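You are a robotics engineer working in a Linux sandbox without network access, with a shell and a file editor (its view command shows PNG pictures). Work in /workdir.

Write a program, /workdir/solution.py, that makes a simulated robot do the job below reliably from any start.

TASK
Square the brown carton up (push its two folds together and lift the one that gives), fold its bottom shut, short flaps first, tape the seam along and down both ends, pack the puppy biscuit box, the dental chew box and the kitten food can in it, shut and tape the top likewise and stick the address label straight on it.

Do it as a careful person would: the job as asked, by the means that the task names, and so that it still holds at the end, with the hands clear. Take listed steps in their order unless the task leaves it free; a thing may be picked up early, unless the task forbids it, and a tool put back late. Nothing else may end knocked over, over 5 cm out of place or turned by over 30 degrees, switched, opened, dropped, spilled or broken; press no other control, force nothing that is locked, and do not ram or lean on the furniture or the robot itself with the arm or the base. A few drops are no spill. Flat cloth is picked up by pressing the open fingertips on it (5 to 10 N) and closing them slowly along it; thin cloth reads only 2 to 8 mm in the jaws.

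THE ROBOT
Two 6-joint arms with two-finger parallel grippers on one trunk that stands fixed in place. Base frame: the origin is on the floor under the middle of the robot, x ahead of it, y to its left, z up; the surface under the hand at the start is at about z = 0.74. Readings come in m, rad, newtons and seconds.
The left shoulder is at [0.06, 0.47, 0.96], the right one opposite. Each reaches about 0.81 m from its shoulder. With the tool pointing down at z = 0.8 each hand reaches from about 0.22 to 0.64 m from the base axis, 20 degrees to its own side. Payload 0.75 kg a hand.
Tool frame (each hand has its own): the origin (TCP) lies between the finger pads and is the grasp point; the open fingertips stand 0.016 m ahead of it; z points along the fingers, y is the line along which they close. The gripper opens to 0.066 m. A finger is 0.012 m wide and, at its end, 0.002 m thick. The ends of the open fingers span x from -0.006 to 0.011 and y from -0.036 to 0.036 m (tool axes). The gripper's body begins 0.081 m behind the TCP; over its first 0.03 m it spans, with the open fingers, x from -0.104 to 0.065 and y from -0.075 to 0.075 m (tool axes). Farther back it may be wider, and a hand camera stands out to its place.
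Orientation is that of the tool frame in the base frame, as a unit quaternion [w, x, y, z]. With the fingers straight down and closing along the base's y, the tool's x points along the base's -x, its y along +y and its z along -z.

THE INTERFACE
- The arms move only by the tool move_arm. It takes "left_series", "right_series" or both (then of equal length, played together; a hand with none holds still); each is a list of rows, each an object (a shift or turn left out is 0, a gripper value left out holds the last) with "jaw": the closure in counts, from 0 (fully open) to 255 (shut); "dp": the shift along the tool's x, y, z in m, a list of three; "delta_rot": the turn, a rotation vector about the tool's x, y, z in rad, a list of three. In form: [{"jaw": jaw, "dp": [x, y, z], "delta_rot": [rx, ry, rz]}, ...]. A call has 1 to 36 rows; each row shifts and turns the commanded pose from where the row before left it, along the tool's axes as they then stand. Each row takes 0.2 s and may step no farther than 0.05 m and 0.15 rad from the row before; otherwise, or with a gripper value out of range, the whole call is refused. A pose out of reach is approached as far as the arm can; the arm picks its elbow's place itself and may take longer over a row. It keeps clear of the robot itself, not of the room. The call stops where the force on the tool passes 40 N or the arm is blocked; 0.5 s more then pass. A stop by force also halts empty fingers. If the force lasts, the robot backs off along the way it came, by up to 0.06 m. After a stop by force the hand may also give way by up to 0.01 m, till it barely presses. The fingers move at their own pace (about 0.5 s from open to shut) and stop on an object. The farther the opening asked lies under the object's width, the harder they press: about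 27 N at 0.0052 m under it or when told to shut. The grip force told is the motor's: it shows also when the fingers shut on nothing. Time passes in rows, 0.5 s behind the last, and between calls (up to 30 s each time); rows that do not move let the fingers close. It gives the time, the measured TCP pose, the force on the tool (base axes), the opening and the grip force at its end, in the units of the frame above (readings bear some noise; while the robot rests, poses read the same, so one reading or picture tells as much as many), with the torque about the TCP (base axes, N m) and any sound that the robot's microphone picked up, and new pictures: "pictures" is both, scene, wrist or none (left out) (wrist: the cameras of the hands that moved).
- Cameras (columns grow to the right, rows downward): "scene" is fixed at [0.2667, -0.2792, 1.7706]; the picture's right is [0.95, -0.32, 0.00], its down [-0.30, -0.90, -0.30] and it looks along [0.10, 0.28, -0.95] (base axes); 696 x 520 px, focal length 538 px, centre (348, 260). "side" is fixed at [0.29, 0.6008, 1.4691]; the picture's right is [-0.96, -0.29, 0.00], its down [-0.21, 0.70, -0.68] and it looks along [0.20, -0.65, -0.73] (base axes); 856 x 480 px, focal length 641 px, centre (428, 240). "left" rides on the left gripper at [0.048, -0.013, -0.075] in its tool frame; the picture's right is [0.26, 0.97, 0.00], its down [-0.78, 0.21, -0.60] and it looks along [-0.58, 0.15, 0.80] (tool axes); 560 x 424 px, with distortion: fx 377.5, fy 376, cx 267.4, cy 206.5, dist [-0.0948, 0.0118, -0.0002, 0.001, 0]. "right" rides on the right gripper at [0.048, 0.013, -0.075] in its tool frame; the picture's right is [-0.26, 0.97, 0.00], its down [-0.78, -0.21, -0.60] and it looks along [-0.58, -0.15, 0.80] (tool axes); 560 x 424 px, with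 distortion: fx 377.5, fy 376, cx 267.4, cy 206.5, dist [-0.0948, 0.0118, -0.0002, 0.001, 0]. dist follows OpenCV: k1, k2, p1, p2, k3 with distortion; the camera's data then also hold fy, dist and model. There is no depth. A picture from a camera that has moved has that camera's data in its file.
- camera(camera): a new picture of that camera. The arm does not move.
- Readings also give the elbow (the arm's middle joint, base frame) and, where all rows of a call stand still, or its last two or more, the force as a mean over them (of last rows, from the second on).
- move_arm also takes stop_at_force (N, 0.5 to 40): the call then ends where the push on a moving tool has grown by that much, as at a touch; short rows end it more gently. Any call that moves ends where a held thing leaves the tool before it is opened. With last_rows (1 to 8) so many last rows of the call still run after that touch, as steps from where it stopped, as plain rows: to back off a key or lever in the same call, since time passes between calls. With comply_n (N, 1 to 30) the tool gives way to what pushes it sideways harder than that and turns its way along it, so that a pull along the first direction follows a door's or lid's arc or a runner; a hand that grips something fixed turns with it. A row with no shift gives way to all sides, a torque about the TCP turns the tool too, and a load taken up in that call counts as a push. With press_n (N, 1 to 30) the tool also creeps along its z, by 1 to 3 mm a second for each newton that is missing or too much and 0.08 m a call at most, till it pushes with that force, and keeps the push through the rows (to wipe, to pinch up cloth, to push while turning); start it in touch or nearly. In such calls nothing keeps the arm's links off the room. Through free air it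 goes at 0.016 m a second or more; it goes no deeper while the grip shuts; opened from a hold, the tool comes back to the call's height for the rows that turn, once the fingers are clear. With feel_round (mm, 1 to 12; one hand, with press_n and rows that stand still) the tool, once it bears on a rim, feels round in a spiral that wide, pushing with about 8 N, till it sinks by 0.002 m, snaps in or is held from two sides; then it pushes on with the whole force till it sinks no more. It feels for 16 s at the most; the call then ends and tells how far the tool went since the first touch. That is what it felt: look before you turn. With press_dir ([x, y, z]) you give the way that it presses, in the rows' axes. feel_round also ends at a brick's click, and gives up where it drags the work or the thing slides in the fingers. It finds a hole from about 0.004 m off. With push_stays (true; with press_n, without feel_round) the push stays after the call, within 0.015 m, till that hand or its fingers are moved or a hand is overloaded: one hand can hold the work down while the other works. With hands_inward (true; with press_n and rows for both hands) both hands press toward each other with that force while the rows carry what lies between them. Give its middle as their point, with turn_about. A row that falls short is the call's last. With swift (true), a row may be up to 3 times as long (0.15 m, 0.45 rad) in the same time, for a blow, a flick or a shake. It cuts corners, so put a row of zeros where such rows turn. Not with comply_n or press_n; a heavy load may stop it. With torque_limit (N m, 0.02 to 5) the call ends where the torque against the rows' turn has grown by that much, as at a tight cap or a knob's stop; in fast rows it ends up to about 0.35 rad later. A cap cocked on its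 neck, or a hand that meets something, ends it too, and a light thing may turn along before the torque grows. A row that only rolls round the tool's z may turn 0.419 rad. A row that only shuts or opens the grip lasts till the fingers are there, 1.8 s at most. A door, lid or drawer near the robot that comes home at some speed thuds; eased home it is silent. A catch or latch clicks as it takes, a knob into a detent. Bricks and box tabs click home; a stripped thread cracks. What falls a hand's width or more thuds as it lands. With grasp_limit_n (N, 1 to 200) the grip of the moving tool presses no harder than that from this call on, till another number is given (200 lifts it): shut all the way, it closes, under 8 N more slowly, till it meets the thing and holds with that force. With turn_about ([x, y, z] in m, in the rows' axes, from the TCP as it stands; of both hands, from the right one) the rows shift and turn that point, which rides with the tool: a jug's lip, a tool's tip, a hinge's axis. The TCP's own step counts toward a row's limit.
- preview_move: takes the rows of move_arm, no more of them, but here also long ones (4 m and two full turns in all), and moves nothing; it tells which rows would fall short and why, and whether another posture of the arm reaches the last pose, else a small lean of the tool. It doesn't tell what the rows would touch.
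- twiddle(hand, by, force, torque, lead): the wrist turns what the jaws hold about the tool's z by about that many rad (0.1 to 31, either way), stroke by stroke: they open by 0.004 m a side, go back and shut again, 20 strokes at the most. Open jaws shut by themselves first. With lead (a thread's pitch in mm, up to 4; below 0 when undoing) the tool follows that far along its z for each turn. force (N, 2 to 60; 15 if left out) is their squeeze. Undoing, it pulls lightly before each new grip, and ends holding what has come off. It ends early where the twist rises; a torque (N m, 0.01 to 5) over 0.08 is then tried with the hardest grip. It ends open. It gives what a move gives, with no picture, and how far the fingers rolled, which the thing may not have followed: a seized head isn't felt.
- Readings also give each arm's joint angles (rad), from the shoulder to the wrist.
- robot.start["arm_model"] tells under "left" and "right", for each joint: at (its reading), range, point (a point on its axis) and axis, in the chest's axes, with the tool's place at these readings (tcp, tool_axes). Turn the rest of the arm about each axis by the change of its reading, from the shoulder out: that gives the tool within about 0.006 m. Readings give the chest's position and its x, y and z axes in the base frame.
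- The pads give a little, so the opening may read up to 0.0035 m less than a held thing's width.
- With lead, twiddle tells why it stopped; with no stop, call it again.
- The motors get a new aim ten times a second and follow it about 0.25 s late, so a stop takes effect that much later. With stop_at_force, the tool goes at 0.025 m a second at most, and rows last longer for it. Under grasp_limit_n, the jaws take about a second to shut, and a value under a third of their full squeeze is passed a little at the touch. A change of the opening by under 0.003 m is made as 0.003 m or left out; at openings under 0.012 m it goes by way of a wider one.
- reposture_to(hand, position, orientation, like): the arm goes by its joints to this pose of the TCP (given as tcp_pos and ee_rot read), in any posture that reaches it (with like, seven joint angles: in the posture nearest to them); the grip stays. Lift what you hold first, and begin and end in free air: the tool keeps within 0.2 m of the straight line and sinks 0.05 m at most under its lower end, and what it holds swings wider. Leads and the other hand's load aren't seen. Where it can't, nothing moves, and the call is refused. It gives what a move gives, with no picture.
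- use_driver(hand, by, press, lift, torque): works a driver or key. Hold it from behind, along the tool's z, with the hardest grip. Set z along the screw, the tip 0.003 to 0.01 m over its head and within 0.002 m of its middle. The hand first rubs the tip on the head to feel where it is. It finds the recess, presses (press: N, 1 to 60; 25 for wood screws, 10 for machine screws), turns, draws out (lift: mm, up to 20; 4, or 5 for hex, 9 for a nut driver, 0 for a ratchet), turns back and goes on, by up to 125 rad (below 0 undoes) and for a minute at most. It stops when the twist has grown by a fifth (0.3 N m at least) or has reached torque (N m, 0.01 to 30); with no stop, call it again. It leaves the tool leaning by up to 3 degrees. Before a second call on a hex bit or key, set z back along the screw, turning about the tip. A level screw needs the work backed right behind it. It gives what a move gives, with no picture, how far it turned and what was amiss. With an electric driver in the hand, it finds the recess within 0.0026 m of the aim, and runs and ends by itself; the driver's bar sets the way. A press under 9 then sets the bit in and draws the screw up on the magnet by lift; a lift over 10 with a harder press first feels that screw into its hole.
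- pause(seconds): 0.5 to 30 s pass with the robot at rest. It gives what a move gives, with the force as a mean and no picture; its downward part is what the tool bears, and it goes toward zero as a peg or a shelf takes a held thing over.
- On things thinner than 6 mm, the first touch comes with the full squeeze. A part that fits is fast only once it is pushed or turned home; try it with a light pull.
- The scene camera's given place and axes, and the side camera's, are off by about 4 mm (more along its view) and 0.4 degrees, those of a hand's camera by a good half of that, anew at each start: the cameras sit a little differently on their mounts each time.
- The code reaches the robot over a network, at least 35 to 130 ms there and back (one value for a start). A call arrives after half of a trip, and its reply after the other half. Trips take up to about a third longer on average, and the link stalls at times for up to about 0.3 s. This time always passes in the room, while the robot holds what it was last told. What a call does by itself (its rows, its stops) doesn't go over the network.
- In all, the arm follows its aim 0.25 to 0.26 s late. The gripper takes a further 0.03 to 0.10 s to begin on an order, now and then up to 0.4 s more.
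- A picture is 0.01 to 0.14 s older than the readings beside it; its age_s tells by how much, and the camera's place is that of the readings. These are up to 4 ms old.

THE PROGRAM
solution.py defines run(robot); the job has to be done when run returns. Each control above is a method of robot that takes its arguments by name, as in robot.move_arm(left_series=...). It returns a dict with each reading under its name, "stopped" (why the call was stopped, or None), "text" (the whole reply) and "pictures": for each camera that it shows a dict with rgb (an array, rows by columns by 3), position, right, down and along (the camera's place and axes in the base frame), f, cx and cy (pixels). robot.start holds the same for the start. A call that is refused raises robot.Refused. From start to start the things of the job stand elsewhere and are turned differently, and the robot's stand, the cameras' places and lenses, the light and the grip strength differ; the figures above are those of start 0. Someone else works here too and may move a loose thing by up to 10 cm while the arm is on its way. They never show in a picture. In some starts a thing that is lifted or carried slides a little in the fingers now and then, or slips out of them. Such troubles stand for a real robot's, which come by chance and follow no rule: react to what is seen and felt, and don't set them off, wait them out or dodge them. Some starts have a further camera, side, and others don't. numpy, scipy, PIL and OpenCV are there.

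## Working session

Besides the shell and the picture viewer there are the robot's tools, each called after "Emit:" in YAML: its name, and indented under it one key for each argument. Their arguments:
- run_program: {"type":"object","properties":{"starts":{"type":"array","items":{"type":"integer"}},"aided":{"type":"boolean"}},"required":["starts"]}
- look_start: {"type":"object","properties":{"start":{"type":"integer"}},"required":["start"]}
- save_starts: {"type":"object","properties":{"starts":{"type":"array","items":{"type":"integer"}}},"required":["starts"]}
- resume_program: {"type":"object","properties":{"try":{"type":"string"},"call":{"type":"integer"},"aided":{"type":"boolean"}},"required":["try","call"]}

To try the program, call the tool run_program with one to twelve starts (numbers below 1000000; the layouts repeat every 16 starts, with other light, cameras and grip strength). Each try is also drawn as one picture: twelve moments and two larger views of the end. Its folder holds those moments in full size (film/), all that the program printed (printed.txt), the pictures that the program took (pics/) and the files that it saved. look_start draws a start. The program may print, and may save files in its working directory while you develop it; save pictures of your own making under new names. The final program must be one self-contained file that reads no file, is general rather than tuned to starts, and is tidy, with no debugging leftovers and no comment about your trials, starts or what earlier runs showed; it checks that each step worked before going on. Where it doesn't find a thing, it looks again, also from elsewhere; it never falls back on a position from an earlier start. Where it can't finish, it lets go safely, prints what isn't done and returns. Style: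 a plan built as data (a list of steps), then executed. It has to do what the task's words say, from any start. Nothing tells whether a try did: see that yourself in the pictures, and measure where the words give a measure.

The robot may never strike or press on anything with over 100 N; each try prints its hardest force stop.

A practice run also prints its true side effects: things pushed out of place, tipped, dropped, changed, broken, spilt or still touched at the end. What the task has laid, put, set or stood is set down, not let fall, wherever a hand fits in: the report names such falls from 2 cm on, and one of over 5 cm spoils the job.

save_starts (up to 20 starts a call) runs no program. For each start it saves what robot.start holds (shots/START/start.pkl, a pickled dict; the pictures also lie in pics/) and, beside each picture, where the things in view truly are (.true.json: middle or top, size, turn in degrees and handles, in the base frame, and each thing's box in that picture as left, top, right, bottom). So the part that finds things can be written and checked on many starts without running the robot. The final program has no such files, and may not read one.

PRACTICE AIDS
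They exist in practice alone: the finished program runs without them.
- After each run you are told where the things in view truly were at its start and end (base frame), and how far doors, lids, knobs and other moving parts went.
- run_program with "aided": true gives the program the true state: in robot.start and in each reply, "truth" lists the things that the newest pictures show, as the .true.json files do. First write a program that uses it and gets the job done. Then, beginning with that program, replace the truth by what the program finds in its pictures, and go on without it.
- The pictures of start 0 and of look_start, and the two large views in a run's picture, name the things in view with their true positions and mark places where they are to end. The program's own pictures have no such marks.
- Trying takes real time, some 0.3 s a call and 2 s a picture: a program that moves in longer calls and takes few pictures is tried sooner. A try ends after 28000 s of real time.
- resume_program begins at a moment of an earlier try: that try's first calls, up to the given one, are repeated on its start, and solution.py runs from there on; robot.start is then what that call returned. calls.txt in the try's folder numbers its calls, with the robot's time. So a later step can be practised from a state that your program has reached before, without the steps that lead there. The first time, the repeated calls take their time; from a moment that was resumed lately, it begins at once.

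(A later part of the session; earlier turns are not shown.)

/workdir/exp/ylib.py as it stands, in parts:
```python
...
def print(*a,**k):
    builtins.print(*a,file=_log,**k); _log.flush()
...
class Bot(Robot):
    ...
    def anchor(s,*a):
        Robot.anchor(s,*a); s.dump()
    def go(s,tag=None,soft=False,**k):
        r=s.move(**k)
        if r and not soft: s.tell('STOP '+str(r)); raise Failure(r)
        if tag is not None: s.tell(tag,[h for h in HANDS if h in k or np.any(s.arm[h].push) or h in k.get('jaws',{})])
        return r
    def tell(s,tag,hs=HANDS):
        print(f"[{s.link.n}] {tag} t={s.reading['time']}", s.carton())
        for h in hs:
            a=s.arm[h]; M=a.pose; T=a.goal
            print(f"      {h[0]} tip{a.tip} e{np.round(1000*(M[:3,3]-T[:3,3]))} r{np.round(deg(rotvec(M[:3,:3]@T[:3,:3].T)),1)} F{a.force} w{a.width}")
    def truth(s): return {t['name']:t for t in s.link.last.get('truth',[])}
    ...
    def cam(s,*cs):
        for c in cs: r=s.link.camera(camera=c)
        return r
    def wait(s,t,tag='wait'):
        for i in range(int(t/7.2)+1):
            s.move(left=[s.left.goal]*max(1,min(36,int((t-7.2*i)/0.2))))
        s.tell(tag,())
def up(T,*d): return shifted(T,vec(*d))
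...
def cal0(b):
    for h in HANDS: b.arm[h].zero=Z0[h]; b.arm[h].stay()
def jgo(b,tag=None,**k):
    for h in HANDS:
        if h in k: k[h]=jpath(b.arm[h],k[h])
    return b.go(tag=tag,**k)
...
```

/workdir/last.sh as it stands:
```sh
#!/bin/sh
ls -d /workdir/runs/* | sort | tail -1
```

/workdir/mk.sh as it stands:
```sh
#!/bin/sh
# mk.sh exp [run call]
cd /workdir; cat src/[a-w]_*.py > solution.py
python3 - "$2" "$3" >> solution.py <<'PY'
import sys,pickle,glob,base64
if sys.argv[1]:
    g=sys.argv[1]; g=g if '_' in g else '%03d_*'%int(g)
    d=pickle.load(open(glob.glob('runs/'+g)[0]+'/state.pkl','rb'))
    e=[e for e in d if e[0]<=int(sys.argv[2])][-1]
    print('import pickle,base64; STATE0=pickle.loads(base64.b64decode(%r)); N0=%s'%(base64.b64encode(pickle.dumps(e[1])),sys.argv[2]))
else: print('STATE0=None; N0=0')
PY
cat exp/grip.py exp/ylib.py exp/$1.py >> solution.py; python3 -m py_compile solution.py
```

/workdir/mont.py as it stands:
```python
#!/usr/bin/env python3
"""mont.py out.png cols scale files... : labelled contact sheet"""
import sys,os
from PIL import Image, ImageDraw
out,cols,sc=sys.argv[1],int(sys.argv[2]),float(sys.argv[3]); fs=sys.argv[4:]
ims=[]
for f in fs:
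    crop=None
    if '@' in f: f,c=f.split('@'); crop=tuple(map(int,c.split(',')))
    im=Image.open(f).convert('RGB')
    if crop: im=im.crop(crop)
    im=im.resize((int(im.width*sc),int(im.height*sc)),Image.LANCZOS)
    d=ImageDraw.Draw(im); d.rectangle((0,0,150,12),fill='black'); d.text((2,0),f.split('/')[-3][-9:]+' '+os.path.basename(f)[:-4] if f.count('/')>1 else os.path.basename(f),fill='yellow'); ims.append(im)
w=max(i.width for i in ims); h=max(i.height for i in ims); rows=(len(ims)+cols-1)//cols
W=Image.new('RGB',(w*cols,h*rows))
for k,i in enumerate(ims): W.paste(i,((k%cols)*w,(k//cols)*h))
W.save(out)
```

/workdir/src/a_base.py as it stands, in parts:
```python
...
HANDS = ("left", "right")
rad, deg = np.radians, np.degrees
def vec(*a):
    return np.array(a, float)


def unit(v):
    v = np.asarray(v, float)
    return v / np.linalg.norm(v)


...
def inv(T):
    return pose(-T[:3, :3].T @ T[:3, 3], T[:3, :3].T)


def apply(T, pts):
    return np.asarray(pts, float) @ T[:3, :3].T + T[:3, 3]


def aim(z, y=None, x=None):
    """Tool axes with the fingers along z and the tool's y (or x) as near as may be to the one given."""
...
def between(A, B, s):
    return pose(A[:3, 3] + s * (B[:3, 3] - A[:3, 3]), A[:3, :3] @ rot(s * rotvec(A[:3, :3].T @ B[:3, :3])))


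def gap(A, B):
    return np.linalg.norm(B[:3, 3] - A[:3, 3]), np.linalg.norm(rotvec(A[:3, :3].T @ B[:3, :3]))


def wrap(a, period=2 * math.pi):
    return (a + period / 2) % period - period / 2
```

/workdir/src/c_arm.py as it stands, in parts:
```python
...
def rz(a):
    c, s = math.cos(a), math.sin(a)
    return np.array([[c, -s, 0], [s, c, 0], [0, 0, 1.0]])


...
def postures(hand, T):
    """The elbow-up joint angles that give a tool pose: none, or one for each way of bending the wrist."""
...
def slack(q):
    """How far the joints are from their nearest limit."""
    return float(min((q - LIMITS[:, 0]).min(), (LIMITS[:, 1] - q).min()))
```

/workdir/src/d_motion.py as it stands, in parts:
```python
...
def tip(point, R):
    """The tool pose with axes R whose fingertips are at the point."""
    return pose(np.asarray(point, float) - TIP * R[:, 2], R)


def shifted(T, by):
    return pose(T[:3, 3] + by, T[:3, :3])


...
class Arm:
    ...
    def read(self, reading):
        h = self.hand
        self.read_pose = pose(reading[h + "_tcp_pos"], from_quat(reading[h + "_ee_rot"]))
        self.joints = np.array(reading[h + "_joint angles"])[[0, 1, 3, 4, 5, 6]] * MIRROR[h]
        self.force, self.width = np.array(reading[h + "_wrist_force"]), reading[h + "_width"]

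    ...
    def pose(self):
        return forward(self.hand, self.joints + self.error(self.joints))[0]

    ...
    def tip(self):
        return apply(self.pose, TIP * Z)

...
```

```bash
cd /workdir; cat > /tmp/k1.py <<'E'
exec(open('/workdir/exp/off.py').read())
import json
def chain(h,Ts):
    out=[]
    for q in postures(h,Ts[0]):
        qs=[q]; ok=True
        for A,B in zip(Ts,Ts[1:]):
            d,a=gap(A,B); n=int(max(d/0.02,a/0.06))+1
            for s in range(1,n+1):
                c=[qs[-1]+wrap(p-qs[-1]) for p in postures(h,between(A,B,s/n))]
                if not c: ok=False; break
                qs.append(min(c,key=lambda p:np.abs(p-qs[-1]).sum()))
            if not ok: break
        qs=np.array(qs)
        out.append((ok,round(min(slack(q) for q in qs),2),round(np.abs(np.diff(qs,axis=0)).max(),2),qs[0].round(2),qs[-1].round(2)))
    return out
def gun_at(roller,lead,travel):
    t=unit(travel); u=-Z*math.cos(lead)-t*math.sin(lead); w=np.cross(-Z,-t); v=np.cross(w,u)
    R=np.column_stack([u,v,w]); return pose(np.asarray(roller)-R@vec(0.238,-0.031,0),R)
for th,up_ in ((45,'block'),(20,'block'),(0,'block'),(40,'cam'),(20,'cam'),(0,'cam')):
  t=rad(th); z=vec(math.sin(t),0,-math.cos(t)); x=vec(math.cos(t),0,math.sin(t))*(1 if up_=='cam' else -1)
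  H=pose([0.05,0,-0.008],aim(z,x=x))
  for yaw in (-20,5,25):
    G=pose([0.382,-0.541,0.769],rz(rad(yaw)))
    Gs=[G,shifted(G,vec(0,0.03,0.25))]+[gun_at(r,rad(l),-X) for r,l in (((0.545,-0.13,0.97),0),((0.545,-0.13,0.80),0),((0.545,-0.13,0.95),0),((0.28,-0.13,0.95),45),((0.28,-0.13,0.80),45))]
    print(th,up_,yaw)
    for o in chain('right',[g@H for g in Gs]): print('    ',*o)
E
python3 /tmp/k1.py; for s in $(seq 0 15); do python3 - <<E
import json,glob
T={}
for f in glob.glob('shots/$s/pics/*.true.json'):
    d=json.load(open(f))
    for t in (d if isinstance(d,list) else d['things']): T[t['name']]=t
g=[t for n,t in T.items() if 'tape gun' in n]; c=T['brown carton']
print($s,c['centre'][:2],c['yaw'],[(t['centre'][:2],t['yaw'],t.get('handles')) for t in g], [(n[:5],T[n]['centre'][:2],T[n]['yaw']) for n in ('puppy biscuit box','dental chew box','kitten food can','address label') if n in T])
E
done
```

```text
45 block -20
     False -0.04 0.46 [-0.17  0.48  2.5  -2.92  0.63  3.09] [0.33 0.64 0.47 0.42 1.8  1.73]
     False -0.51 0.46 [-0.17  0.48  2.5   0.22 -0.63 -0.05] [ 0.33  0.64  0.47  3.56 -1.8  -1.41]
45 block 5
     False 0.03 0.34 [-0.33  0.48  2.49  2.63  0.63 -3.02] [0.33 0.69 0.38 0.5  1.8  1.7 ]
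     False -1.79 0.34 [-0.33  0.48  2.49 -0.51 -0.63  0.12] [ 0.33  0.69  0.38 -2.64 -1.8   4.84]
45 block 25
     False 0.19 0.15 [-0.43  0.5   2.42  2.06  0.66 -2.86] [0.32 0.63 0.51 0.53 1.72 1.58]
     False -1.67 0.15 [-0.43  0.5   2.42 -1.08 -0.66  0.28] [ 0.32  0.63  0.51 -2.61 -1.72  4.72]
20 block -20
     True 0.05 0.4 [-0.21  0.4   2.26 -0.32  0.15  0.45] [ 1.21 -0.12  2.75  3.    0.82 -0.74]
     True -3.09 0.4 [-0.21  0.4   2.26  2.82 -0.15 -2.69] [ 1.21 -0.12  2.75  6.14 -0.82 -3.88]
20 block 5
     True 0.05 0.4 [-0.23  0.4   2.26  0.61  0.19 -0.9 ] [ 1.21 -0.12  2.75  3.    0.82 -0.74]
     True -2.1 0.4 [-0.23  0.4   2.26 -2.53 -0.19  2.24] [ 1.21 -0.12  2.75 -0.15 -0.82  2.4 ]
20 block 25
     True 0.05 0.4 [-0.25  0.4   2.24  0.79  0.31 -1.42] [ 1.21 -0.12  2.75  3.    0.82 -0.74]
     True -2.1 0.4 [-0.25  0.4   2.24 -2.35 -0.31  1.72] [ 1.21 -0.12  2.75 -0.15 -0.82  2.4 ]
0 block -20
     True 0.31 0.15 [-0.23  0.49  1.99  0.    0.67  0.11] [ 0.94  0.17  2.72  2.49  1.37 -0.64]
     True -0.73 0.15 [-0.23  0.49  1.99 -3.14 -0.67 -3.03] [ 0.94  0.17  2.72 -0.65 -1.37 -3.78]
0 block 5
     True 0.19 0.15 [-0.18  0.49  1.99  0.    0.66 -0.26] [ 0.94  0.17  2.72  2.49  1.37 -0.64]
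     True -1.68 0.15 [-0.18  0.49  1.99 -3.14 -0.66  2.88] [ 0.94  0.17  2.72 -0.65 -1.37  2.51]
0 block 25
     True 0.09 0.15 [-0.13  0.47  2.02  0.    0.65 -0.57] [ 0.94  0.17  2.72  2.49  1.37 -0.64]
     True -1.68 0.15 [-0.13  0.47  2.02 -3.14 -0.65  2.57] [ 0.94  0.17  2.72 -0.65 -1.37  2.51]
40 cam -20
     False 0.16 0.54 [-0.18  0.44  2.47 -2.89  0.47 -0.09] [ 0.3   0.7   0.37  0.56  1.81 -1.35]
     False -0.65 0.54 [-0.18  0.44  2.47  0.25 -0.47  3.05] [ 0.3   0.7   0.37  3.7  -1.81  1.8 ]
40 cam 5
     False -1.76 0.36 [-0.31  0.44  2.45  2.57  0.48  0.2 ] [0.3  0.66 0.46 0.59 1.76 4.81]
     False 0.01 0.36 [-0.31  0.44  2.45 -0.57 -0.48 -2.94] [ 0.3   0.66  0.46 -2.55 -1.76  1.66]
40 cam 25
     False -1.75 0.16 [-0.39  0.46  2.4   1.97  0.54  0.42] [0.3  0.7  0.41 0.65 1.75 4.8 ]
     False 0.08 0.16 [-0.39  0.46  2.4  -1.17 -0.54 -2.73] [ 0.3   0.7   0.41 -2.49 -1.75  1.66]
20 cam -20
     True -0.83 0.4 [-0.21  0.4   2.26 -0.32  0.15 -2.69] [ 1.21 -0.12  2.75  3.    0.82 -3.88]
     True -3.09 0.4 [-0.21  0.4   2.26  2.82 -0.15  0.45] [ 1.21 -0.12  2.75  6.14 -0.82 -0.74]
20 cam 5
     True -2.1 0.4 [-0.23  0.4   2.26  0.61  0.19  2.24] [ 1.21 -0.12  2.75  3.    0.82  2.4 ]
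     True -0.0 0.4 [-0.23  0.4   2.26 -2.53 -0.19 -0.9 ] [ 1.21 -0.12  2.75 -0.15 -0.82 -0.74]
20 cam 25
     True -2.1 0.4 [-0.25  0.4   2.24  0.79  0.31  1.72] [ 1.21 -0.12  2.75  3.    0.82  2.4 ]
     True 0.05 0.4 [-0.25  0.4   2.24 -2.35 -0.31 -1.42] [ 1.21 -0.12  2.75 -0.15 -0.82 -0.74]
0 cam -20
     True -0.73 0.15 [-0.23  0.49  1.99  0.    0.67 -3.03] [ 0.94  0.17  2.72  2.49  1.37 -3.78]
     True -0.09 0.15 [-0.23  0.49  1.99 -3.14 -0.67  0.11] [ 0.94  0.17  2.72 -0.65 -1.37 -0.64]
0 cam 5
     True -1.68 0.15 [-0.18  0.49  1.99  0.    0.66  2.88] [0.94 0.17 2.72 2.49 1.37 2.51]
     True -0.17 0.15 [-0.18  0.49  1.99 -3.14 -0.66 -0.26] [ 0.94  0.17  2.72 -0.65 -1.37 -0.64]
0 cam 25
     True -1.68 0.15 [-0.13  0.47  2.02  0.    0.65  2.57] [0.94 0.17 2.72 2.49 1.37 2.51]
     True -0.27 0.15 [-0.13  0.47  2.02 -3.14 -0.65 -0.57] [ 0.94  0.17  2.72 -0.65 -1.37 -0.64]
0 [0.46, -0.113] -90.0 [] [('puppy', [0.445, 0.137], -86.0), ('denta', [0.316, 0.192], 68.0), ('kitte', [0.369, 0.095], -88.0), ('addre', [0.575, 0.147], -90.0)]
1 [0.46, -0.113] -90.0 [] [('puppy', [0.481, 0.086], 70.0), ('denta', [0.313, 0.223], 93.0), ('kitte', [0.317, 0.087], 77.0), ('addre', [0.575, 0.147], -90.0)]
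2 [0.412, -0.149] -92.0 [] [('puppy', [0.422, 0.121], 24.0), ('denta', [0.388, 0.031], -9.0), ('kitte', [0.287, 0.036], -108.0), ('addre', [0.535, 0.052], -94.0)]
3 [0.373, -0.189] -88.0 [] [('puppy', [0.408, 0.07], -117.0), ('denta', [0.319, 0.175], -173.0), ('kitte', [0.293, 0.07], -81.0), ('addre', [0.544, 0.124], -95.0)]
4 [0.493, -0.005] -84.0 [] [('puppy', [0.467, 0.215], -90.0), ('denta', [0.362, 0.3], -76.0), ('kitte', [0.325, 0.179], -85.0), ('addre', [0.555, 0.2], -87.0)]
5 [0.46, -0.113] -90.0 [] [('puppy', [0.464, 0.168], -101.0), ('denta', [0.31, 0.194], 70.0), ('kitte', [0.343, 0.049], 113.0), ('addre', [0.575, 0.147], -90.0)]
6 [0.372, -0.172] -92.0 [] [('puppy', [0.402, 0.034], -146.0), ('denta', [0.351, 0.153], 117.0), ('kitte', [0.289, 0.048], -75.0), ('addre', [0.529, 0.061], -82.0)]
7 [0.444, -0.113] -96.0 [] [('puppy', [0.48, 0.149], 88.0), ('denta', [0.335, 0.221], 1.0), ('kitte', [0.356, 0.087], 114.0), ('addre', [0.595, 0.13], -105.0)]
8 [0.433, -0.139] -71.0 [] [('puppy', [0.424, 0.103], 88.0), ('denta', [0.39, 0.22], 153.0), ('kitte', [0.318, 0.08], -88.0), ('addre', [0.604, 0.088], -84.0)]
9 [0.423, -0.127] -87.0 [] [('puppy', [0.477, 0.121], 15.0), ('denta', [0.33, 0.197], -179.0), ('kitte', [0.342, 0.096], 113.0), ('addre', [0.601, 0.118], -100.0)]
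10 [0.441, -0.136] -93.0 [] [('puppy', [0.417, 0.115], 126.0), ('denta', [0.303, 0.148], 15.0), ('kitte', [0.295, 0.04], -127.0), ('addre', [0.534, 0.087], -106.0)]
11 [0.369, -0.159] -76.0 [] [('puppy', [0.486, 0.105], -74.0), ('denta', [0.349, 0.145], 7.0), ('kitte', [0.328, 0.036], 60.0), ('addre', [0.597, 0.083], -98.0)]
12 [0.435, -0.103] -69.0 [] [('puppy', [0.431, 0.142], 103.0), ('denta', [0.334, 0.251], -136.0), ('kitte', [0.282, 0.023], -78.0), ('addre', [0.536, 0.151], -85.0)]
13 [0.404, -0.143] -89.0 [] [('puppy', [0.454, 0.124], 76.0), ('denta', [0.379, 0.229], 4.0), ('kitte', [0.322, 0.077], -58.0), ('addre', [0.564, 0.118], -97.0)]
14 [0.454, -0.135] -78.0 [] [('puppy', [0.427, 0.101], 179.0), ('denta', [0.403, 0.199], 12.0), ('kitte', [0.319, 0.054], 163.0), ('addre', [0.594, 0.129], -90.0)]
15 [0.451, -0.134] -92.0 [] [('puppy', [0.478, 0.13], 35.0), ('denta', [0.333, 0.212], 117.0), ('kitte', [0.363, 0.093], -91.0), ('addre', [0.596, 0.11], -81.0)]
```

```bash
cd /workdir; cat >> exp/ylib.py <<'E'
ROLLER=vec(0.238,-0.031,0)
def gun_at(roller,lead,travel):
    t=unit(travel); u=-Z*math.cos(lead)-t*math.sin(lead); w=np.cross(-Z,-t); v=np.cross(w,u)
    R=np.column_stack([u,v,w]); return pose(np.asarray(roller)-R@ROLLER,R)
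def names(b,skip=('brown carton',)):
    return {n:{k:v for k,v in t.items() if k!='name' and k!='box'} for n,t in b.truth().items() if 'tape' in n or 'strip' in n}
E
cat > exp/e32.py <<'E'
def main(b):
    cal0(b)
    for h in HANDS: b.anchor(h)
    G=pose([0.382,-0.541,0.769],rz(rad(5))); u,v,w=G[:3,:3].T
    t=rad(15); H=pose([0.056,0,-0.009],aim(vec(math.sin(t),0,-math.cos(t)),x=-X)); b.mem['H']=H
    T=G@H
    jgo(b,None,right=up(T,0,0,0.09),left=pose([0.35,0.1,1.0],aim([0,-0.6,-1],x=[0,-1,0])),jaws={'right':0.04})
    b.go('down',right=T,speed=0.012)
    b.go(jaws={'right':0},right=[T]*6); b.tell('shut',('right',)); print(b.reading['right_finger_force'])
    b.cam('right','side'); print(names(b))
    b.right.load=(0.2,apply(inv(H),[0.12,0.02,0]))
    b.go('lift',right=up(T,0,0,0.01),speed=0.005)
    b.right.load=(0.45,apply(inv(H),[0.12,0.02,0]))
    b.go('lift',right=up(T,0,0,0.04),speed=0.005); b.wait(1); b.cam('right','side'); print(names(b), b.reading['right_moment'])
    b.go('lift',right=up(T,0,0.02,0.16),speed=0.01); b.wait(1); b.cam('right','side'); print(names(b), b.reading['right_moment'])
    b.go('turn',right=gun_at([0.5,-0.3,0.82],0,-X)@H,speed=0.012,turn=0.06); b.wait(1); b.cam('right','side','scene','left'); print(names(b)); b.tell('hang')
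E
./mk.sh e32
```

```text
(no output)
```

Emit:
run_program:
  starts: [0]
  aided: true

```text
start 0: the program ran to its end; ended at 32 s after 22 calls; force stops 0; side effects: wj gun is still touched; picture: runs/038_start0/film.png
truly, at the start (base frame, m): brown carton middle [0.46, -0.113, 0.742], turned -90.0 degrees; puppy biscuit box middle [0.445, 0.137, 0.759], turned -86.0 degrees; brown carton inside top [0.415, -0.113, 0.828], turned -90.0 degrees; dental chew box middle [0.316, 0.192, 0.756], turned 68.0 degrees; kitten food can middle [0.369, 0.095, 0.759], turned -88.0 degrees; address label middle [0.575, 0.147, 0.815], turned -90.0 degrees; brown carton left bottom flap middle [0.37, -0.077, 0.749], turned to 0.0 degrees (shut 90.0, open 0.0); brown carton front bottom flap middle [0.366, -0.113, 0.742], turned to 0.0 degrees (shut 90.0, open 0.0); brown carton left wall middle [0.46, -0.077, 0.749], turned to 2.0 degrees (shut 90.0, open 0.0); orange ball middle [0.327, 0.301, 0.762], turned -90.0 degrees; brown carton back bottom flap middle [0.366, -0.282, 0.752], turned to 0.0 degrees (shut 90.0, open 0.0); blue ball middle [0.389, 0.301, 0.762], turned -90.0 degrees; brown carton back wall middle [0.46, -0.282, 0.752], turned to 178.0 degrees (shut 90.0, open 0.0); brown carton left top flap middle [0.55, -0.077, 0.749], turned to 0.0 degrees (shut 90.0, open 0.0); brown carton front top flap middle [0.554, -0.113, 0.742], turned to 0.0 degrees (shut 90.0, open 0.0); thumb nut middle [0.47, 0.27, 0.747], turned -90.0 degrees
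truly, at the end (base frame, m): brown carton middle [0.46, -0.113, 0.742], turned -90.0 degrees; puppy biscuit box middle [0.445, 0.137, 0.759], turned -86.0 degrees; brown carton inside top [0.415, -0.113, 0.828], turned -90.0 degrees; dental chew box middle [0.316, 0.192, 0.756], turned 68.0 degrees; kitten food can middle [0.369, 0.095, 0.759], turned -88.0 degrees; address label middle [0.575, 0.147, 0.815], turned -90.0 degrees; red tape gun middle [0.548, -0.289, 0.952], turned 92.0 degrees; brown carton back top flap middle [0.554, -0.282, 0.752], turned to 0.0 degrees (shut 90.0, open 0.0); brown carton back wall middle [0.46, -0.282, 0.752], turned to 178.0 degrees (shut 90.0, open 0.0); brown carton back bottom flap middle [0.366, -0.282, 0.752], turned to 0.0 degrees (shut 90.0, open 0.0); brown carton left bottom flap middle [0.37, -0.077, 0.749], turned to 0.0 degrees (shut 90.0, open 0.0); orange ball middle [0.327, 0.301, 0.762], turned -90.0 degrees; brown carton front top flap middle [0.554, -0.113, 0.742], turned to 0.0 degrees (shut 90.0, open 0.0); blue ball middle [0.389, 0.301, 0.762], turned -90.0 degrees; brown carton left wall middle [0.46, -0.077, 0.749], turned to 2.0 degrees (shut 90.0, open 0.0); thumb nut middle [0.47, 0.27, 0.747], turned -90.0 degrees
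truly, parts that move: brown carton left bottom flap turns from 90 (shut) to 0 (open) degrees: 0 at the start, 0 to 0 on the way, 0 at the end; brown carton front bottom flap turns from 90 (shut) to 0 (open) degrees: 0 at the start, 0 to 0 on the way, 0 at the end; brown carton left wall turns from 90 (shut) to 0 (open) degrees: 2 at the start, 2 to 2 on the way, 2 at the end; brown carton back bottom flap turns from 90 (shut) to 0 (open) degrees: 0 at the start, 0 to 0 on the way, 0 at the end; brown carton back wall turns from 90 (shut) to 0 (open) degrees: 178 at the start, 178 to 178 on the way, 178 at the end; brown carton left top flap turns from 90 (shut) to 0 (open) degrees: 0 at the start, 0 to 0 on the way, 0 at the end; brown carton front top flap turns from 90 (shut) to 0 (open) degrees: 0 at the start, 0 to 0 on the way, 0 at the end; brown carton back top flap turns from 90 (shut) to 0 (open) degrees: 0 at the start, 0 to 0 on the way, 0 at the end
```

```bash
cd /workdir; d=$(./last.sh); cat $d/log.txt; ./mont.py v/m.png 3 0.6 $(ls $d/pics/*.png | grep -v /000_)
```

```text
[4] down t=9.2 C[0.46, -0.113, 0.742] yaw-90.0 tilt0 bw=178.0 lw=2.0 
      r tip[ 0.442 -0.536  0.746] e[-0. -1.  2.] r[-0.2  0.1 -0.3] F[-3.  -0.7  9.5] w0.0401
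[5] shut t=11.2 C[0.46, -0.113, 0.742] yaw-90.0 tilt0 bw=178.0 lw=2.0 
      r tip[ 0.443 -0.536  0.746] e[ 1. -0.  1.] r[-0.3 -0.2 -0.2] F[-1.9  0.5 10.1] w0.0218
27.4
{'red tape gun': {'centre': [0.475, -0.517, 0.769], 'size': [0.307, 0.125, 0.058], 'yaw': 6.0, 'tilt': 0, 'foot_top_z': [0.74, 0.798], 'handles': [[0.384, -0.543, 0.769]]}}
[8] lift t=12.5 C[0.46, -0.113, 0.742] yaw-90.0 tilt0 bw=178.0 lw=2.0 
      r tip[ 0.442 -0.536  0.753] e[-0.  0. -2.] r[-0.   0.1  0.3] F[ 2.7 -0.5 -6.1] w0.0218
[9] lift t=14.4 C[0.46, -0.113, 0.742] yaw-90.0 tilt0 bw=178.0 lw=2.0 
      r tip[ 0.446 -0.537  0.788] e[ 4. -1.  3.] r[-0.1 -0.6 -0.1] F[ 0.  -0.2 -5. ] w0.0218
[10] wait t=16.0 C[0.46, -0.113, 0.742] yaw-90.0 tilt0 bw=178.0 lw=2.0 
{'red tape gun': {'centre': [0.484, -0.519, 0.802], 'size': [0.307, 0.125, 0.058], 'yaw': 5.0, 'tilt': 13, 'foot_top_z': [0.738, 0.866], 'handles': [[0.395, -0.543, 0.824]]}} [-0.11, 0.12, 0.03]
[13] lift t=19.5 C[0.46, -0.113, 0.742] yaw-90.0 tilt0 bw=178.0 lw=2.0 
      r tip[ 0.445 -0.518  0.908] e[ 3. -2.  3.] r[-0.1 -0.6  0.2] F[-0.1 -1.  -6.9] w0.0218
[14] wait t=21.1 C[0.46, -0.113, 0.742] yaw-90.0 tilt0 bw=178.0 lw=2.0 
{'red tape gun': {'centre': [0.484, -0.5, 0.918], 'size': [0.307, 0.125, 0.058], 'yaw': 5.0, 'tilt': 19, 'foot_top_z': [0.841, 0.995], 'handles': [[0.397, -0.524, 0.948]]}} [-0.1, 0.22, 0.03]
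[17] turn t=29.4 C[0.46, -0.113, 0.742] yaw-90.0 tilt0 bw=178.0 rw=2.0 
      r tip[ 0.531 -0.276  0.995] e[-0. -0. -3.] r[-0.2  0.2  0.6] F[ 3.7 -0.7 -4.8] w0.0218
[18] wait t=31.0 C[0.46, -0.113, 0.742] yaw-90.0 tilt0 bw=178.0 rw=2.0 
{'red tape gun': {'centre': [0.548, -0.289, 0.952], 'size': [0.307, 0.125, 0.058], 'yaw': 92.0, 'tilt': 109, 'foot_top_z': [0.796, 1.107], 'handles': [[0.532, -0.319, 1.04]]}}
[22] hang t=31.0 C[0.46, -0.113, 0.742] yaw-90.0 tilt0 bw=178.0 rw=2.0 
      l tip[0.351 0.092 0.99 ] e[1. 0. 3.] r[-0.6 -0.4  0. ] F[ 0.7 -1.1 -0.1] w0.066
      r tip[ 0.531 -0.276  0.995] e[ 1. -0. -2.] r[-0.1  0.1  0.4] F[ 3.2 -0.2 -4.8] w0.0218
```

View /workdir/v/m.png

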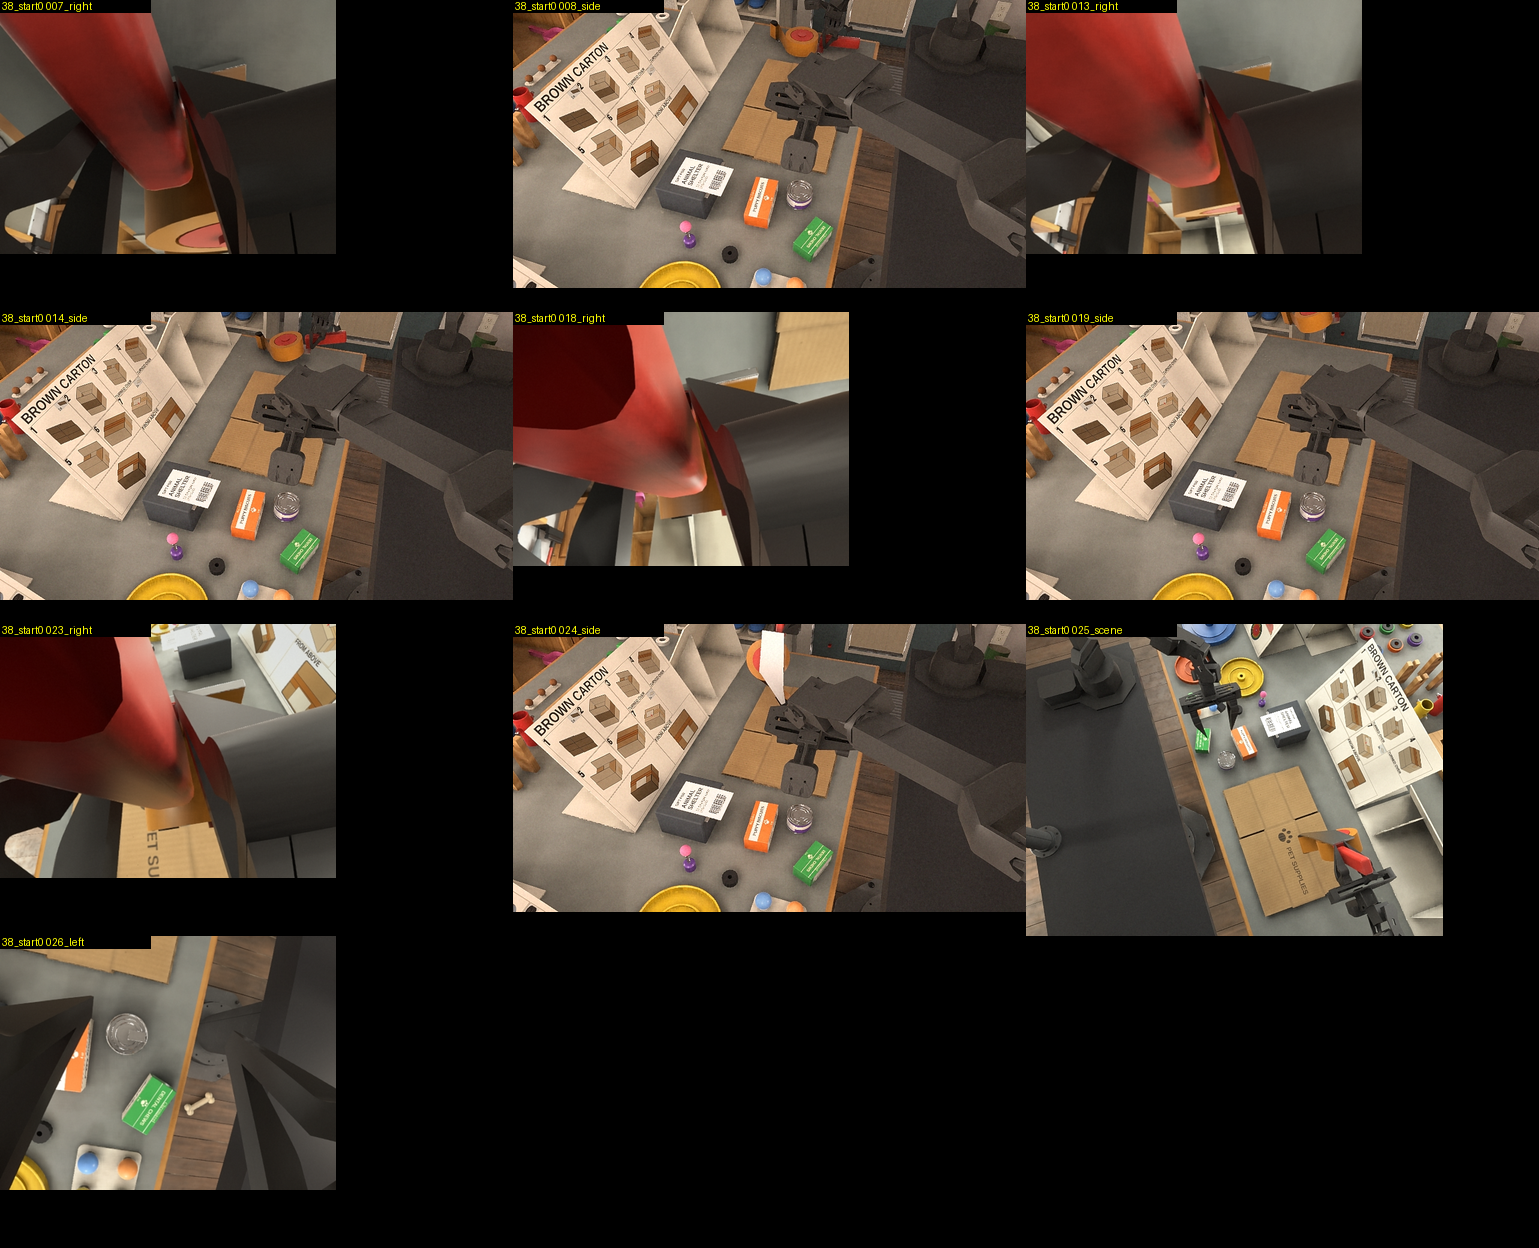

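```bash
cd /workdir; cat > exp/e33.py <<'E'
def main(b):
    u=unit([0,0.322,-0.946]); G=pose([0.532,-0.319,1.04],np.column_stack([u,X,np.cross(u,X)]))
    H=inv(G)@b.right.pose; b.mem['H']=H; b.right.load=(0.45,apply(inv(H),[0.12,0.02,0])); print(H)
    L=tip([0.45,-0.06,0.751],aim([0,-0.55,-1],x=[0,1,0]))
    jgo(b,None,left=up(L,0,0,0.06)); b.go('pin',left=L,speed=0.01); b.go('pin',push={'left':[0,0,-8]})
    g=lambda x,z,l: gun_at([x,-0.30,z],rad(l),-X)@H
    b.go('over',right=g(0.49,0.80,10),speed=0.012,turn=0.06); b.cam('left'); print(names(b))
    z=0.755+0.0125
    b.go('touch',right=g(0.49,z,10),speed=0.004); b.go('press',push={'right':[0,0,-6]}); b.cam('left'); print(names(b))
    for x in (0.46,0.43,0.40):
        b.go('drag',right=g(x,z,10),speed=0.005); print(b.reading['right_moment'])
    b.cam('left','scene'); print(names(b))
    for l in (-10,-25,-35):
        b.go(f'lean {l}',right=g(0.40,z,l),speed=0.01,turn=0.05); print(b.reading['right_moment'])
    b.cam('left'); print(names(b))
    b.go('lift',right=g(0.39,z+0.02,-35),push={'right':[0,0,0]},speed=0.004); b.cam('left')
    b.go('lift',right=g(0.37,z+0.05,-35),speed=0.004); b.cam('left');print(names(b))
E
./mk.sh e33 38 22
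```

```text
(no output)
```

Emit:
resume_program:
  try: "runs/038_start0"
  call: 22
  aided: true

```text
start 0: the program ran to its end; ended at 68 s after 22 calls; force stops 0; side effects: wj carton left is still touched; wj gun is still touched; picture: runs/039_start0/film.png
truly, at the start (base frame, m): brown carton middle [0.46, -0.113, 0.742], turned -90.0 degrees; puppy biscuit box middle [0.445, 0.137, 0.759], turned -86.0 degrees; brown carton inside top [0.415, -0.113, 0.828], turned -90.0 degrees; dental chew box middle [0.316, 0.192, 0.756], turned 68.0 degrees; kitten food can middle [0.369, 0.095, 0.759], turned -88.0 degrees; address label middle [0.575, 0.147, 0.815], turned -90.0 degrees; brown carton left bottom flap middle [0.37, -0.077, 0.749], turned to 0.0 degrees (shut 90.0, open 0.0); brown carton front bottom flap middle [0.366, -0.113, 0.742], turned to 0.0 degrees (shut 90.0, open 0.0); brown carton left wall middle [0.46, -0.077, 0.749], turned to 2.0 degrees (shut 90.0, open 0.0); orange ball middle [0.327, 0.301, 0.762], turned -90.0 degrees; brown carton back bottom flap middle [0.366, -0.282, 0.752], turned to 0.0 degrees (shut 90.0, open 0.0); blue ball middle [0.389, 0.301, 0.762], turned -90.0 degrees; brown carton back wall middle [0.46, -0.282, 0.752], turned to 178.0 degrees (shut 90.0, open 0.0); brown carton left top flap middle [0.55, -0.077, 0.749], turned to 0.0 degrees (shut 90.0, open 0.0); brown carton front top flap middle [0.554, -0.113, 0.742], turned to 0.0 degrees (shut 90.0, open 0.0); thumb nut middle [0.47, 0.27, 0.747], turned -90.0 degrees
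truly, at the end (base frame, m): brown carton middle [0.461, -0.114, 0.742], turned -90.0 degrees; puppy biscuit box middle [0.445, 0.137, 0.759], turned -86.0 degrees; brown carton inside top [0.416, -0.114, 0.828], turned -90.0 degrees; dental chew box middle [0.316, 0.192, 0.756], turned 68.0 degrees; kitten food can middle [0.369, 0.095, 0.759], turned -88.0 degrees; address label middle [0.575, 0.147, 0.815], turned -90.0 degrees; brown carton left wall middle [0.461, -0.079, 0.749], turned to 2.0 degrees (shut 90.0, open 0.0); red tape gun middle [0.493, -0.3, 0.911], turned -180.0 degrees; brown carton left bottom flap middle [0.371, -0.079, 0.749], turned to 0.0 degrees (shut 90.0, open 0.0); brown carton left top flap middle [0.551, -0.079, 0.749], turned to 0.0 degrees (shut 90.0, open 0.0); brown carton front bottom flap middle [0.367, -0.114, 0.742], turned to 0.0 degrees (shut 90.0, open 0.0); brown carton front top flap middle [0.555, -0.114, 0.742], turned to 0.0 degrees (shut 90.0, open 0.0); brown carton back wall middle [0.46, -0.284, 0.752], turned to 178.0 degrees (shut 90.0, open 0.0); brown carton back top flap middle [0.554, -0.284, 0.752], turned to 0.0 degrees (shut 90.0, open 0.0); brown carton back bottom flap middle [0.366, -0.283, 0.751], turned to 0.4 degrees (shut 90.0, open 0.0); label feeder middle [0.601, 0.147, 0.777], turned -90.0 degrees
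truly, parts that move: brown carton left bottom flap turns from 90 (shut) to 0 (open) degrees: 0 at the start, 0 to 0 on the way, 0 at the end; brown carton front bottom flap turns from 90 (shut) to 0 (open) degrees: 0 at the start, 0 to 0 on the way, 0 at the end; brown carton left wall turns from 90 (shut) to 0 (open) degrees: 2 at the start, 2 to 2 on the way, 2 at the end; brown carton back bottom flap turns from 90 (shut) to 0 (open) degrees: 0 at the start, 0 to 0.4 on the way, 0.4 at the end; brown carton back wall turns from 90 (shut) to 0 (open) degrees: 178 at the start, 178 to 178 on the way, 178 at the end; brown carton left top flap turns from 90 (shut) to 0 (open) degrees: 0 at the start, 0 to 0 on the way, 0 at the end; brown carton front top flap turns from 90 (shut) to 0 (open) degrees: 0 at the start, 0 to 0 on the way, 0 at the end; brown carton back top flap turns from 90 (shut) to 0 (open) degrees: 0 at the start, 0 to 0 on the way, 0 at the end
```

```bash
cd /workdir; d=$(./last.sh); cat $d/log.txt; ./mont.py v/m.png 3 0.8 $(ls $d/pics/*.png | grep -v /000_ | tail -7)
```

```text
[[-0.83   0.006  0.558  0.048]
 [ 0.001  1.    -0.009 -0.001]
 [-0.558 -0.007 -0.83  -0.014]
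 [ 0.     0.     0.     1.   ]]
[25] pin t=44.9 C[0.461, -0.113, 0.742] yaw-90.0 tilt0 bw=178.0 lw=2.0 
      l tip[ 0.451 -0.06   0.754] e[ 1. -0.  3.] r[-0.  -0.1  0.2] F[-4.8  5.2  4.1] w0.066
[26] pin t=46.1 C[0.461, -0.114, 0.742] yaw-90.0 tilt0 bw=178.0 lw=2.0 
      l tip[ 0.452 -0.061  0.754] e[ 2. -1.  3.] r[-0.3 -0.2  0. ] F[-0.7  2.  14.8] w0.0655
[27] over t=48.1 C[0.461, -0.114, 0.742] yaw-90.0 tilt0 bw=178.0 lw=2.0 
      l tip[ 0.452 -0.061  0.754] e[ 2. -1.  3.] r[-0.2 -0.3 -0. ] F[ 0.2  0.7 13.8] w0.0655
      r tip[ 0.488 -0.272  0.986] e[0. 1. 2.] r[ 0.4 -0.4  0.3] F[ 4.2 -0.6 -5.2] w0.0218
{'red tape gun': {'centre': [0.511, -0.298, 0.952], 'size': [0.307, 0.125, 0.058], 'yaw': 3.0, 'tilt': 91, 'foot_top_z': [0.79, 1.114], 'handles': [[0.479, -0.299, 1.041]]}}
[29] touch t=50.7 C[0.461, -0.114, 0.742] yaw-90.0 tilt0 bw=178.0 lw=2.0 
      l tip[ 0.452 -0.062  0.754] e[ 1. -2.  3.] r[-0.3 -0.3 -0.1] F[ 0.   0.9 13.9] w0.0655
      r tip[ 0.488 -0.273  0.949] e[ 0.  0. -2.] r[-0.3  0.1  0.2] F[ 0.1 -0.2 -2.8] w0.0218
[30] press t=51.8 C[0.461, -0.114, 0.742] yaw-90.0 tilt0 bw=178.0 lw=2.0 
      l tip[ 0.452 -0.062  0.754] e[ 1. -2.  3.] r[-0.3 -0.4 -0.2] F[ 0.4  0.3 12.4] w0.0655
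      r tip[ 0.488 -0.272  0.948] e[-0.  1. -3.] r[ 0.1 -0.   0.1] F[ 0.4 -0.7  4. ] w0.0218
{'red tape gun': {'centre': [0.51, -0.298, 0.913], 'size': [0.307, 0.125, 0.058], 'yaw': -1.0, 'tilt': 90, 'foot_top_z': [0.752, 1.075], 'handles': [[0.478, -0.298, 1.003]]}}
[32] drag t=53.8 C[0.461, -0.114, 0.742] yaw-90.0 tilt0 bw=178.0 lw=2.0 
      l tip[ 0.451 -0.061  0.753] e[ 1. -1.  2.] r[-0.2 -0.3 -0.2] F[-0.9  2.1 12.8] w0.0655
      r tip[ 0.457 -0.275  0.947] e[-1. -2. -4.] r[-0.6  0.4  0.2] F[ 4.2  0.2 -2.7] w0.0218
[0.05, 0.13, 0.04]
[33] drag t=55.6 C[0.461, -0.114, 0.742] yaw-90.0 tilt0 bw=178.0 lw=2.0 
      l tip[ 0.452 -0.062  0.754] e[ 1. -2.  3.] r[-0.3 -0.4 -0.2] F[-0.1  2.4 13.2] w0.0655
      r tip[ 0.426 -0.274  0.947] e[-2. -1. -4.] r[-0.8  0.2  0.2] F[ 4.  0. -3.] w0.0218
[0.01, 0.15, 0.05]
[34] drag t=57.4 C[0.461, -0.114, 0.742] yaw-90.0 tilt0 bw=178.0 lw=2.0 
      l tip[ 0.452 -0.062  0.754] e[ 1. -2.  3.] r[-0.3 -0.4 -0.2] F[-0.8  1.6 13.1] w0.0655
      r tip[ 0.395 -0.274  0.947] e[-3. -1. -4.] r[-0.5  0.2  0.2] F[ 3.3  0.4 -3.3] w0.0218
[0.07, 0.14, 0.02]
{'red tape gun': {'centre': [0.418, -0.301, 0.913], 'size': [0.307, 0.125, 0.058], 'yaw': -5.0, 'tilt': 89, 'foot_top_z': [0.751, 1.075], 'handles': [[0.387, -0.299, 1.003]]}}
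[37] lean -10 t=59.7 C[0.461, -0.114, 0.742] yaw-90.0 tilt0 bw=178.0 lw=2.0 
      l tip[ 0.452 -0.062  0.754] e[ 1. -2.  3.] r[-0.3 -0.4 -0.2] F[-1.5  0.9 12.8] w0.0655
      r tip[ 0.46  -0.273  0.934] e[-1. -0. -7.] r[-0.4  0.8  0.1] F[-3.3  1.1 -2.1] w0.0218
[0.08, 0.12, -0.03]
[38] lean -25 t=61.5 C[0.461, -0.114, 0.742] yaw-90.0 tilt0 bw=178.0 lw=2.0 
      l tip[ 0.452 -0.062  0.754] e[ 1. -2.  3.] r[-0.3 -0.4 -0.2] F[ 0.7  1.  12.8] w0.0658
      r tip[ 0.502 -0.274  0.91 ] e[-1. -1. -9.] r[-0.6  0.9  0. ] F[-4.9  0.1 -2.7] w0.0218
[0.08, 0.02, -0.04]
[39] lean -35 t=63.0 C[0.461, -0.114, 0.742] yaw-90.0 tilt0 bw=178.0 lw=2.0 
      l tip[ 0.452 -0.062  0.754] e[ 1. -2.  3.] r[-0.3 -0.4 -0.2] F[-0.6  0.9 12.4] w0.0658
      r tip[ 0.526 -0.274  0.889] e[ -3.  -1. -10.] r[-0.7  0.9 -0.2] F[-5.5 -0.7 -2.3] w0.0218
[-0.03, 0.03, 0.01]
{'red tape gun': {'centre': [0.517, -0.301, 0.848], 'size': [0.307, 0.125, 0.058], 'yaw': -179.0, 'tilt': 89, 'foot_top_z': [0.688, 1.009], 'handles': [[0.559, -0.3, 0.933]]}}
[41] lift t=64.9 C[0.461, -0.114, 0.742] yaw-90.0 tilt0 bw=178.0 lw=2.0 
      l tip[ 0.452 -0.062  0.754] e[ 1. -2.  3.] r[-0.3 -0.4 -0.2] F[ 1.2  1.5 12.4] w0.0658
      r tip[ 0.519 -0.273  0.922] e[ 1. -0.  3.] r[-0.  -0.1 -0.4] F[ 5.4 -0.3 -5.4] w0.0218
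[43] lift t=67.7 C[0.461, -0.114, 0.742] yaw-90.0 tilt0 bw=178.0 lw=2.0 
      l tip[ 0.452 -0.062  0.754] e[ 1. -2.  3.] r[-0.3 -0.4 -0.2] F[-1.1  1.4 13.1] w0.0658
      r tip[ 0.5   -0.274  0.952] e[ 1. -1.  3.] r[ 0.1 -0.2 -0.1] F[ 5.2  1.1 -5.5] w0.0218
{'red tape gun': {'centre': [0.493, -0.3, 0.91], 'size': [0.307, 0.125, 0.058], 'yaw': -180.0, 'tilt': 90, 'foot_top_z': [0.749, 1.071], 'handles': [[0.533, -0.3, 0.996]]}}
```

View /workdir/v/m.png

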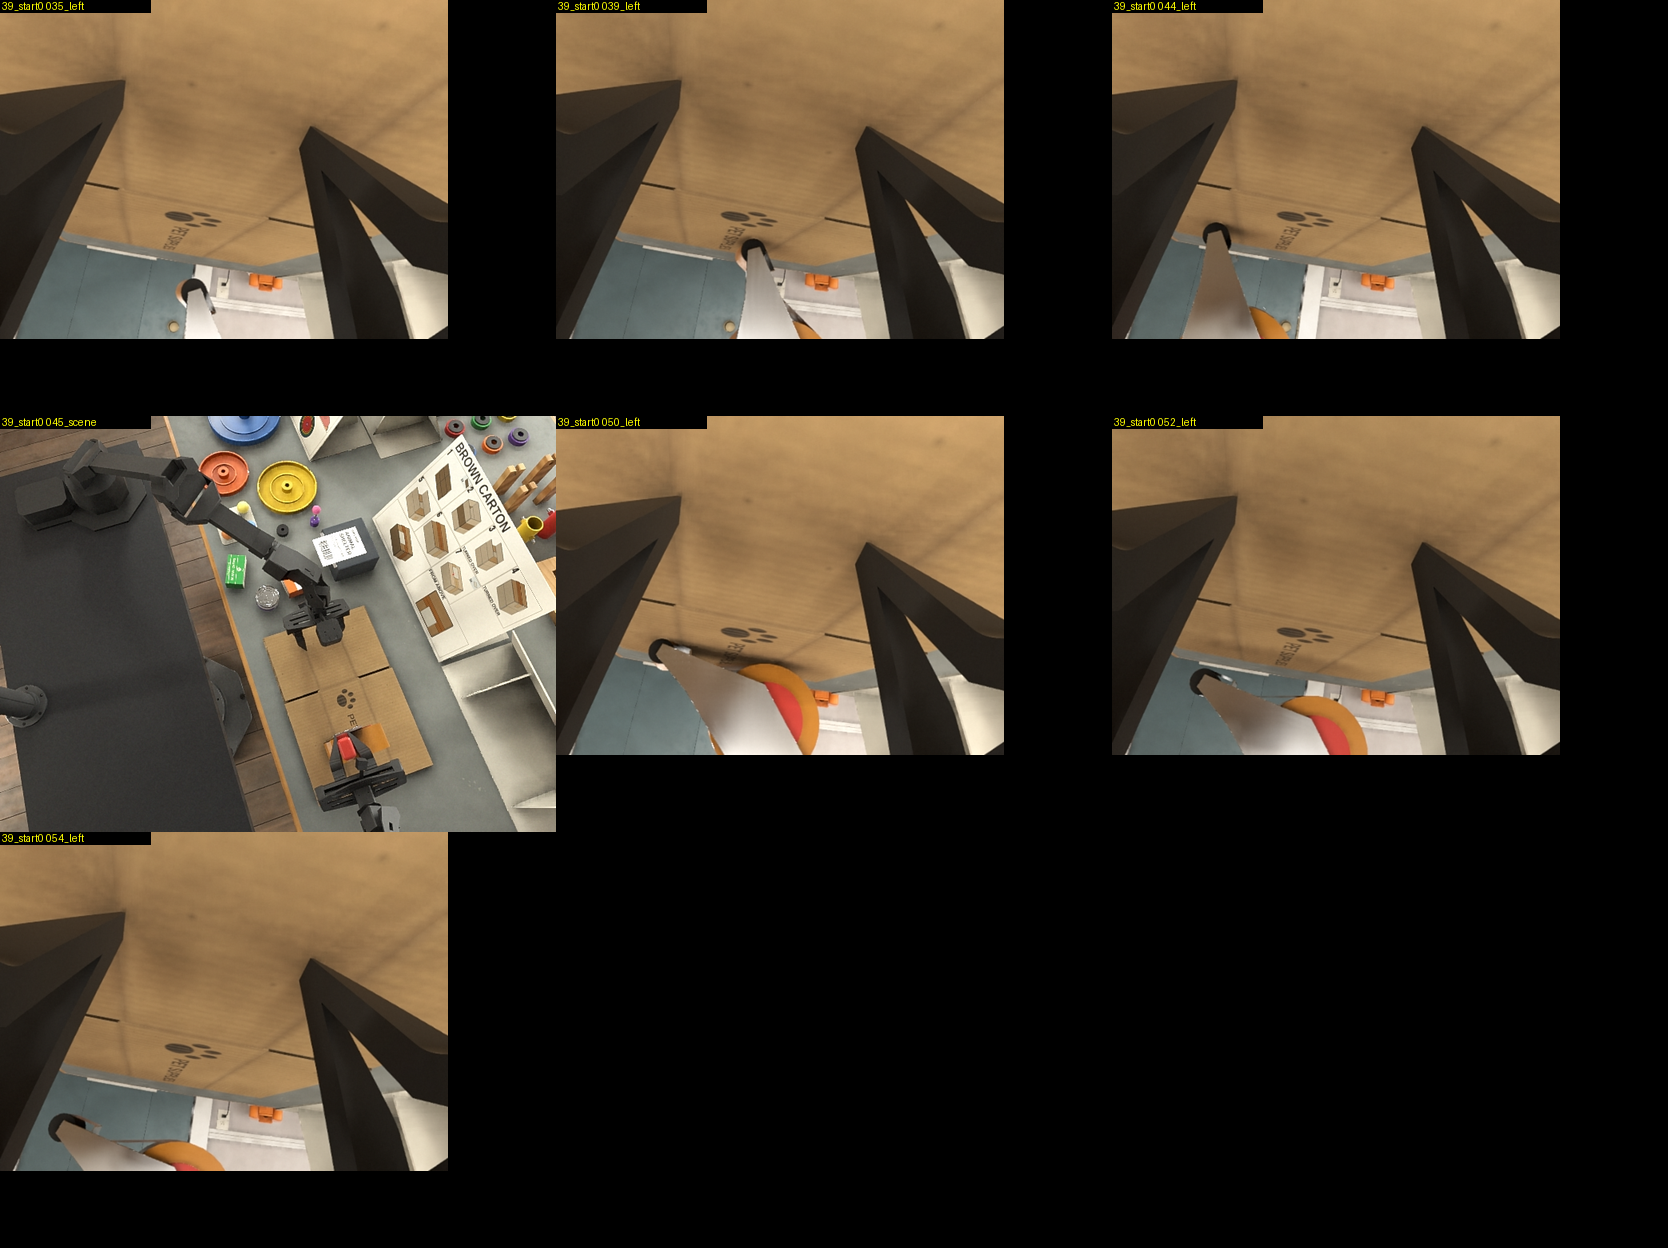

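```bash
cd /workdir; d=runs/039_start0/pics; ./mont.py v/m.png 3 3 $d/035_left.png@170,310,330,424 $d/039_left.png@180,280,340,394 $d/044_left.png@60,260,220,374 $d/050_left.png@100,260,260,374 $d/052_left.png@80,290,240,404 $d/054_left.png@50,310,210,424; ls runs/*/pics/*right.png | wc -l; ls v
```

```text
98
card.png
m.png
sc0.png
sc1.png
```

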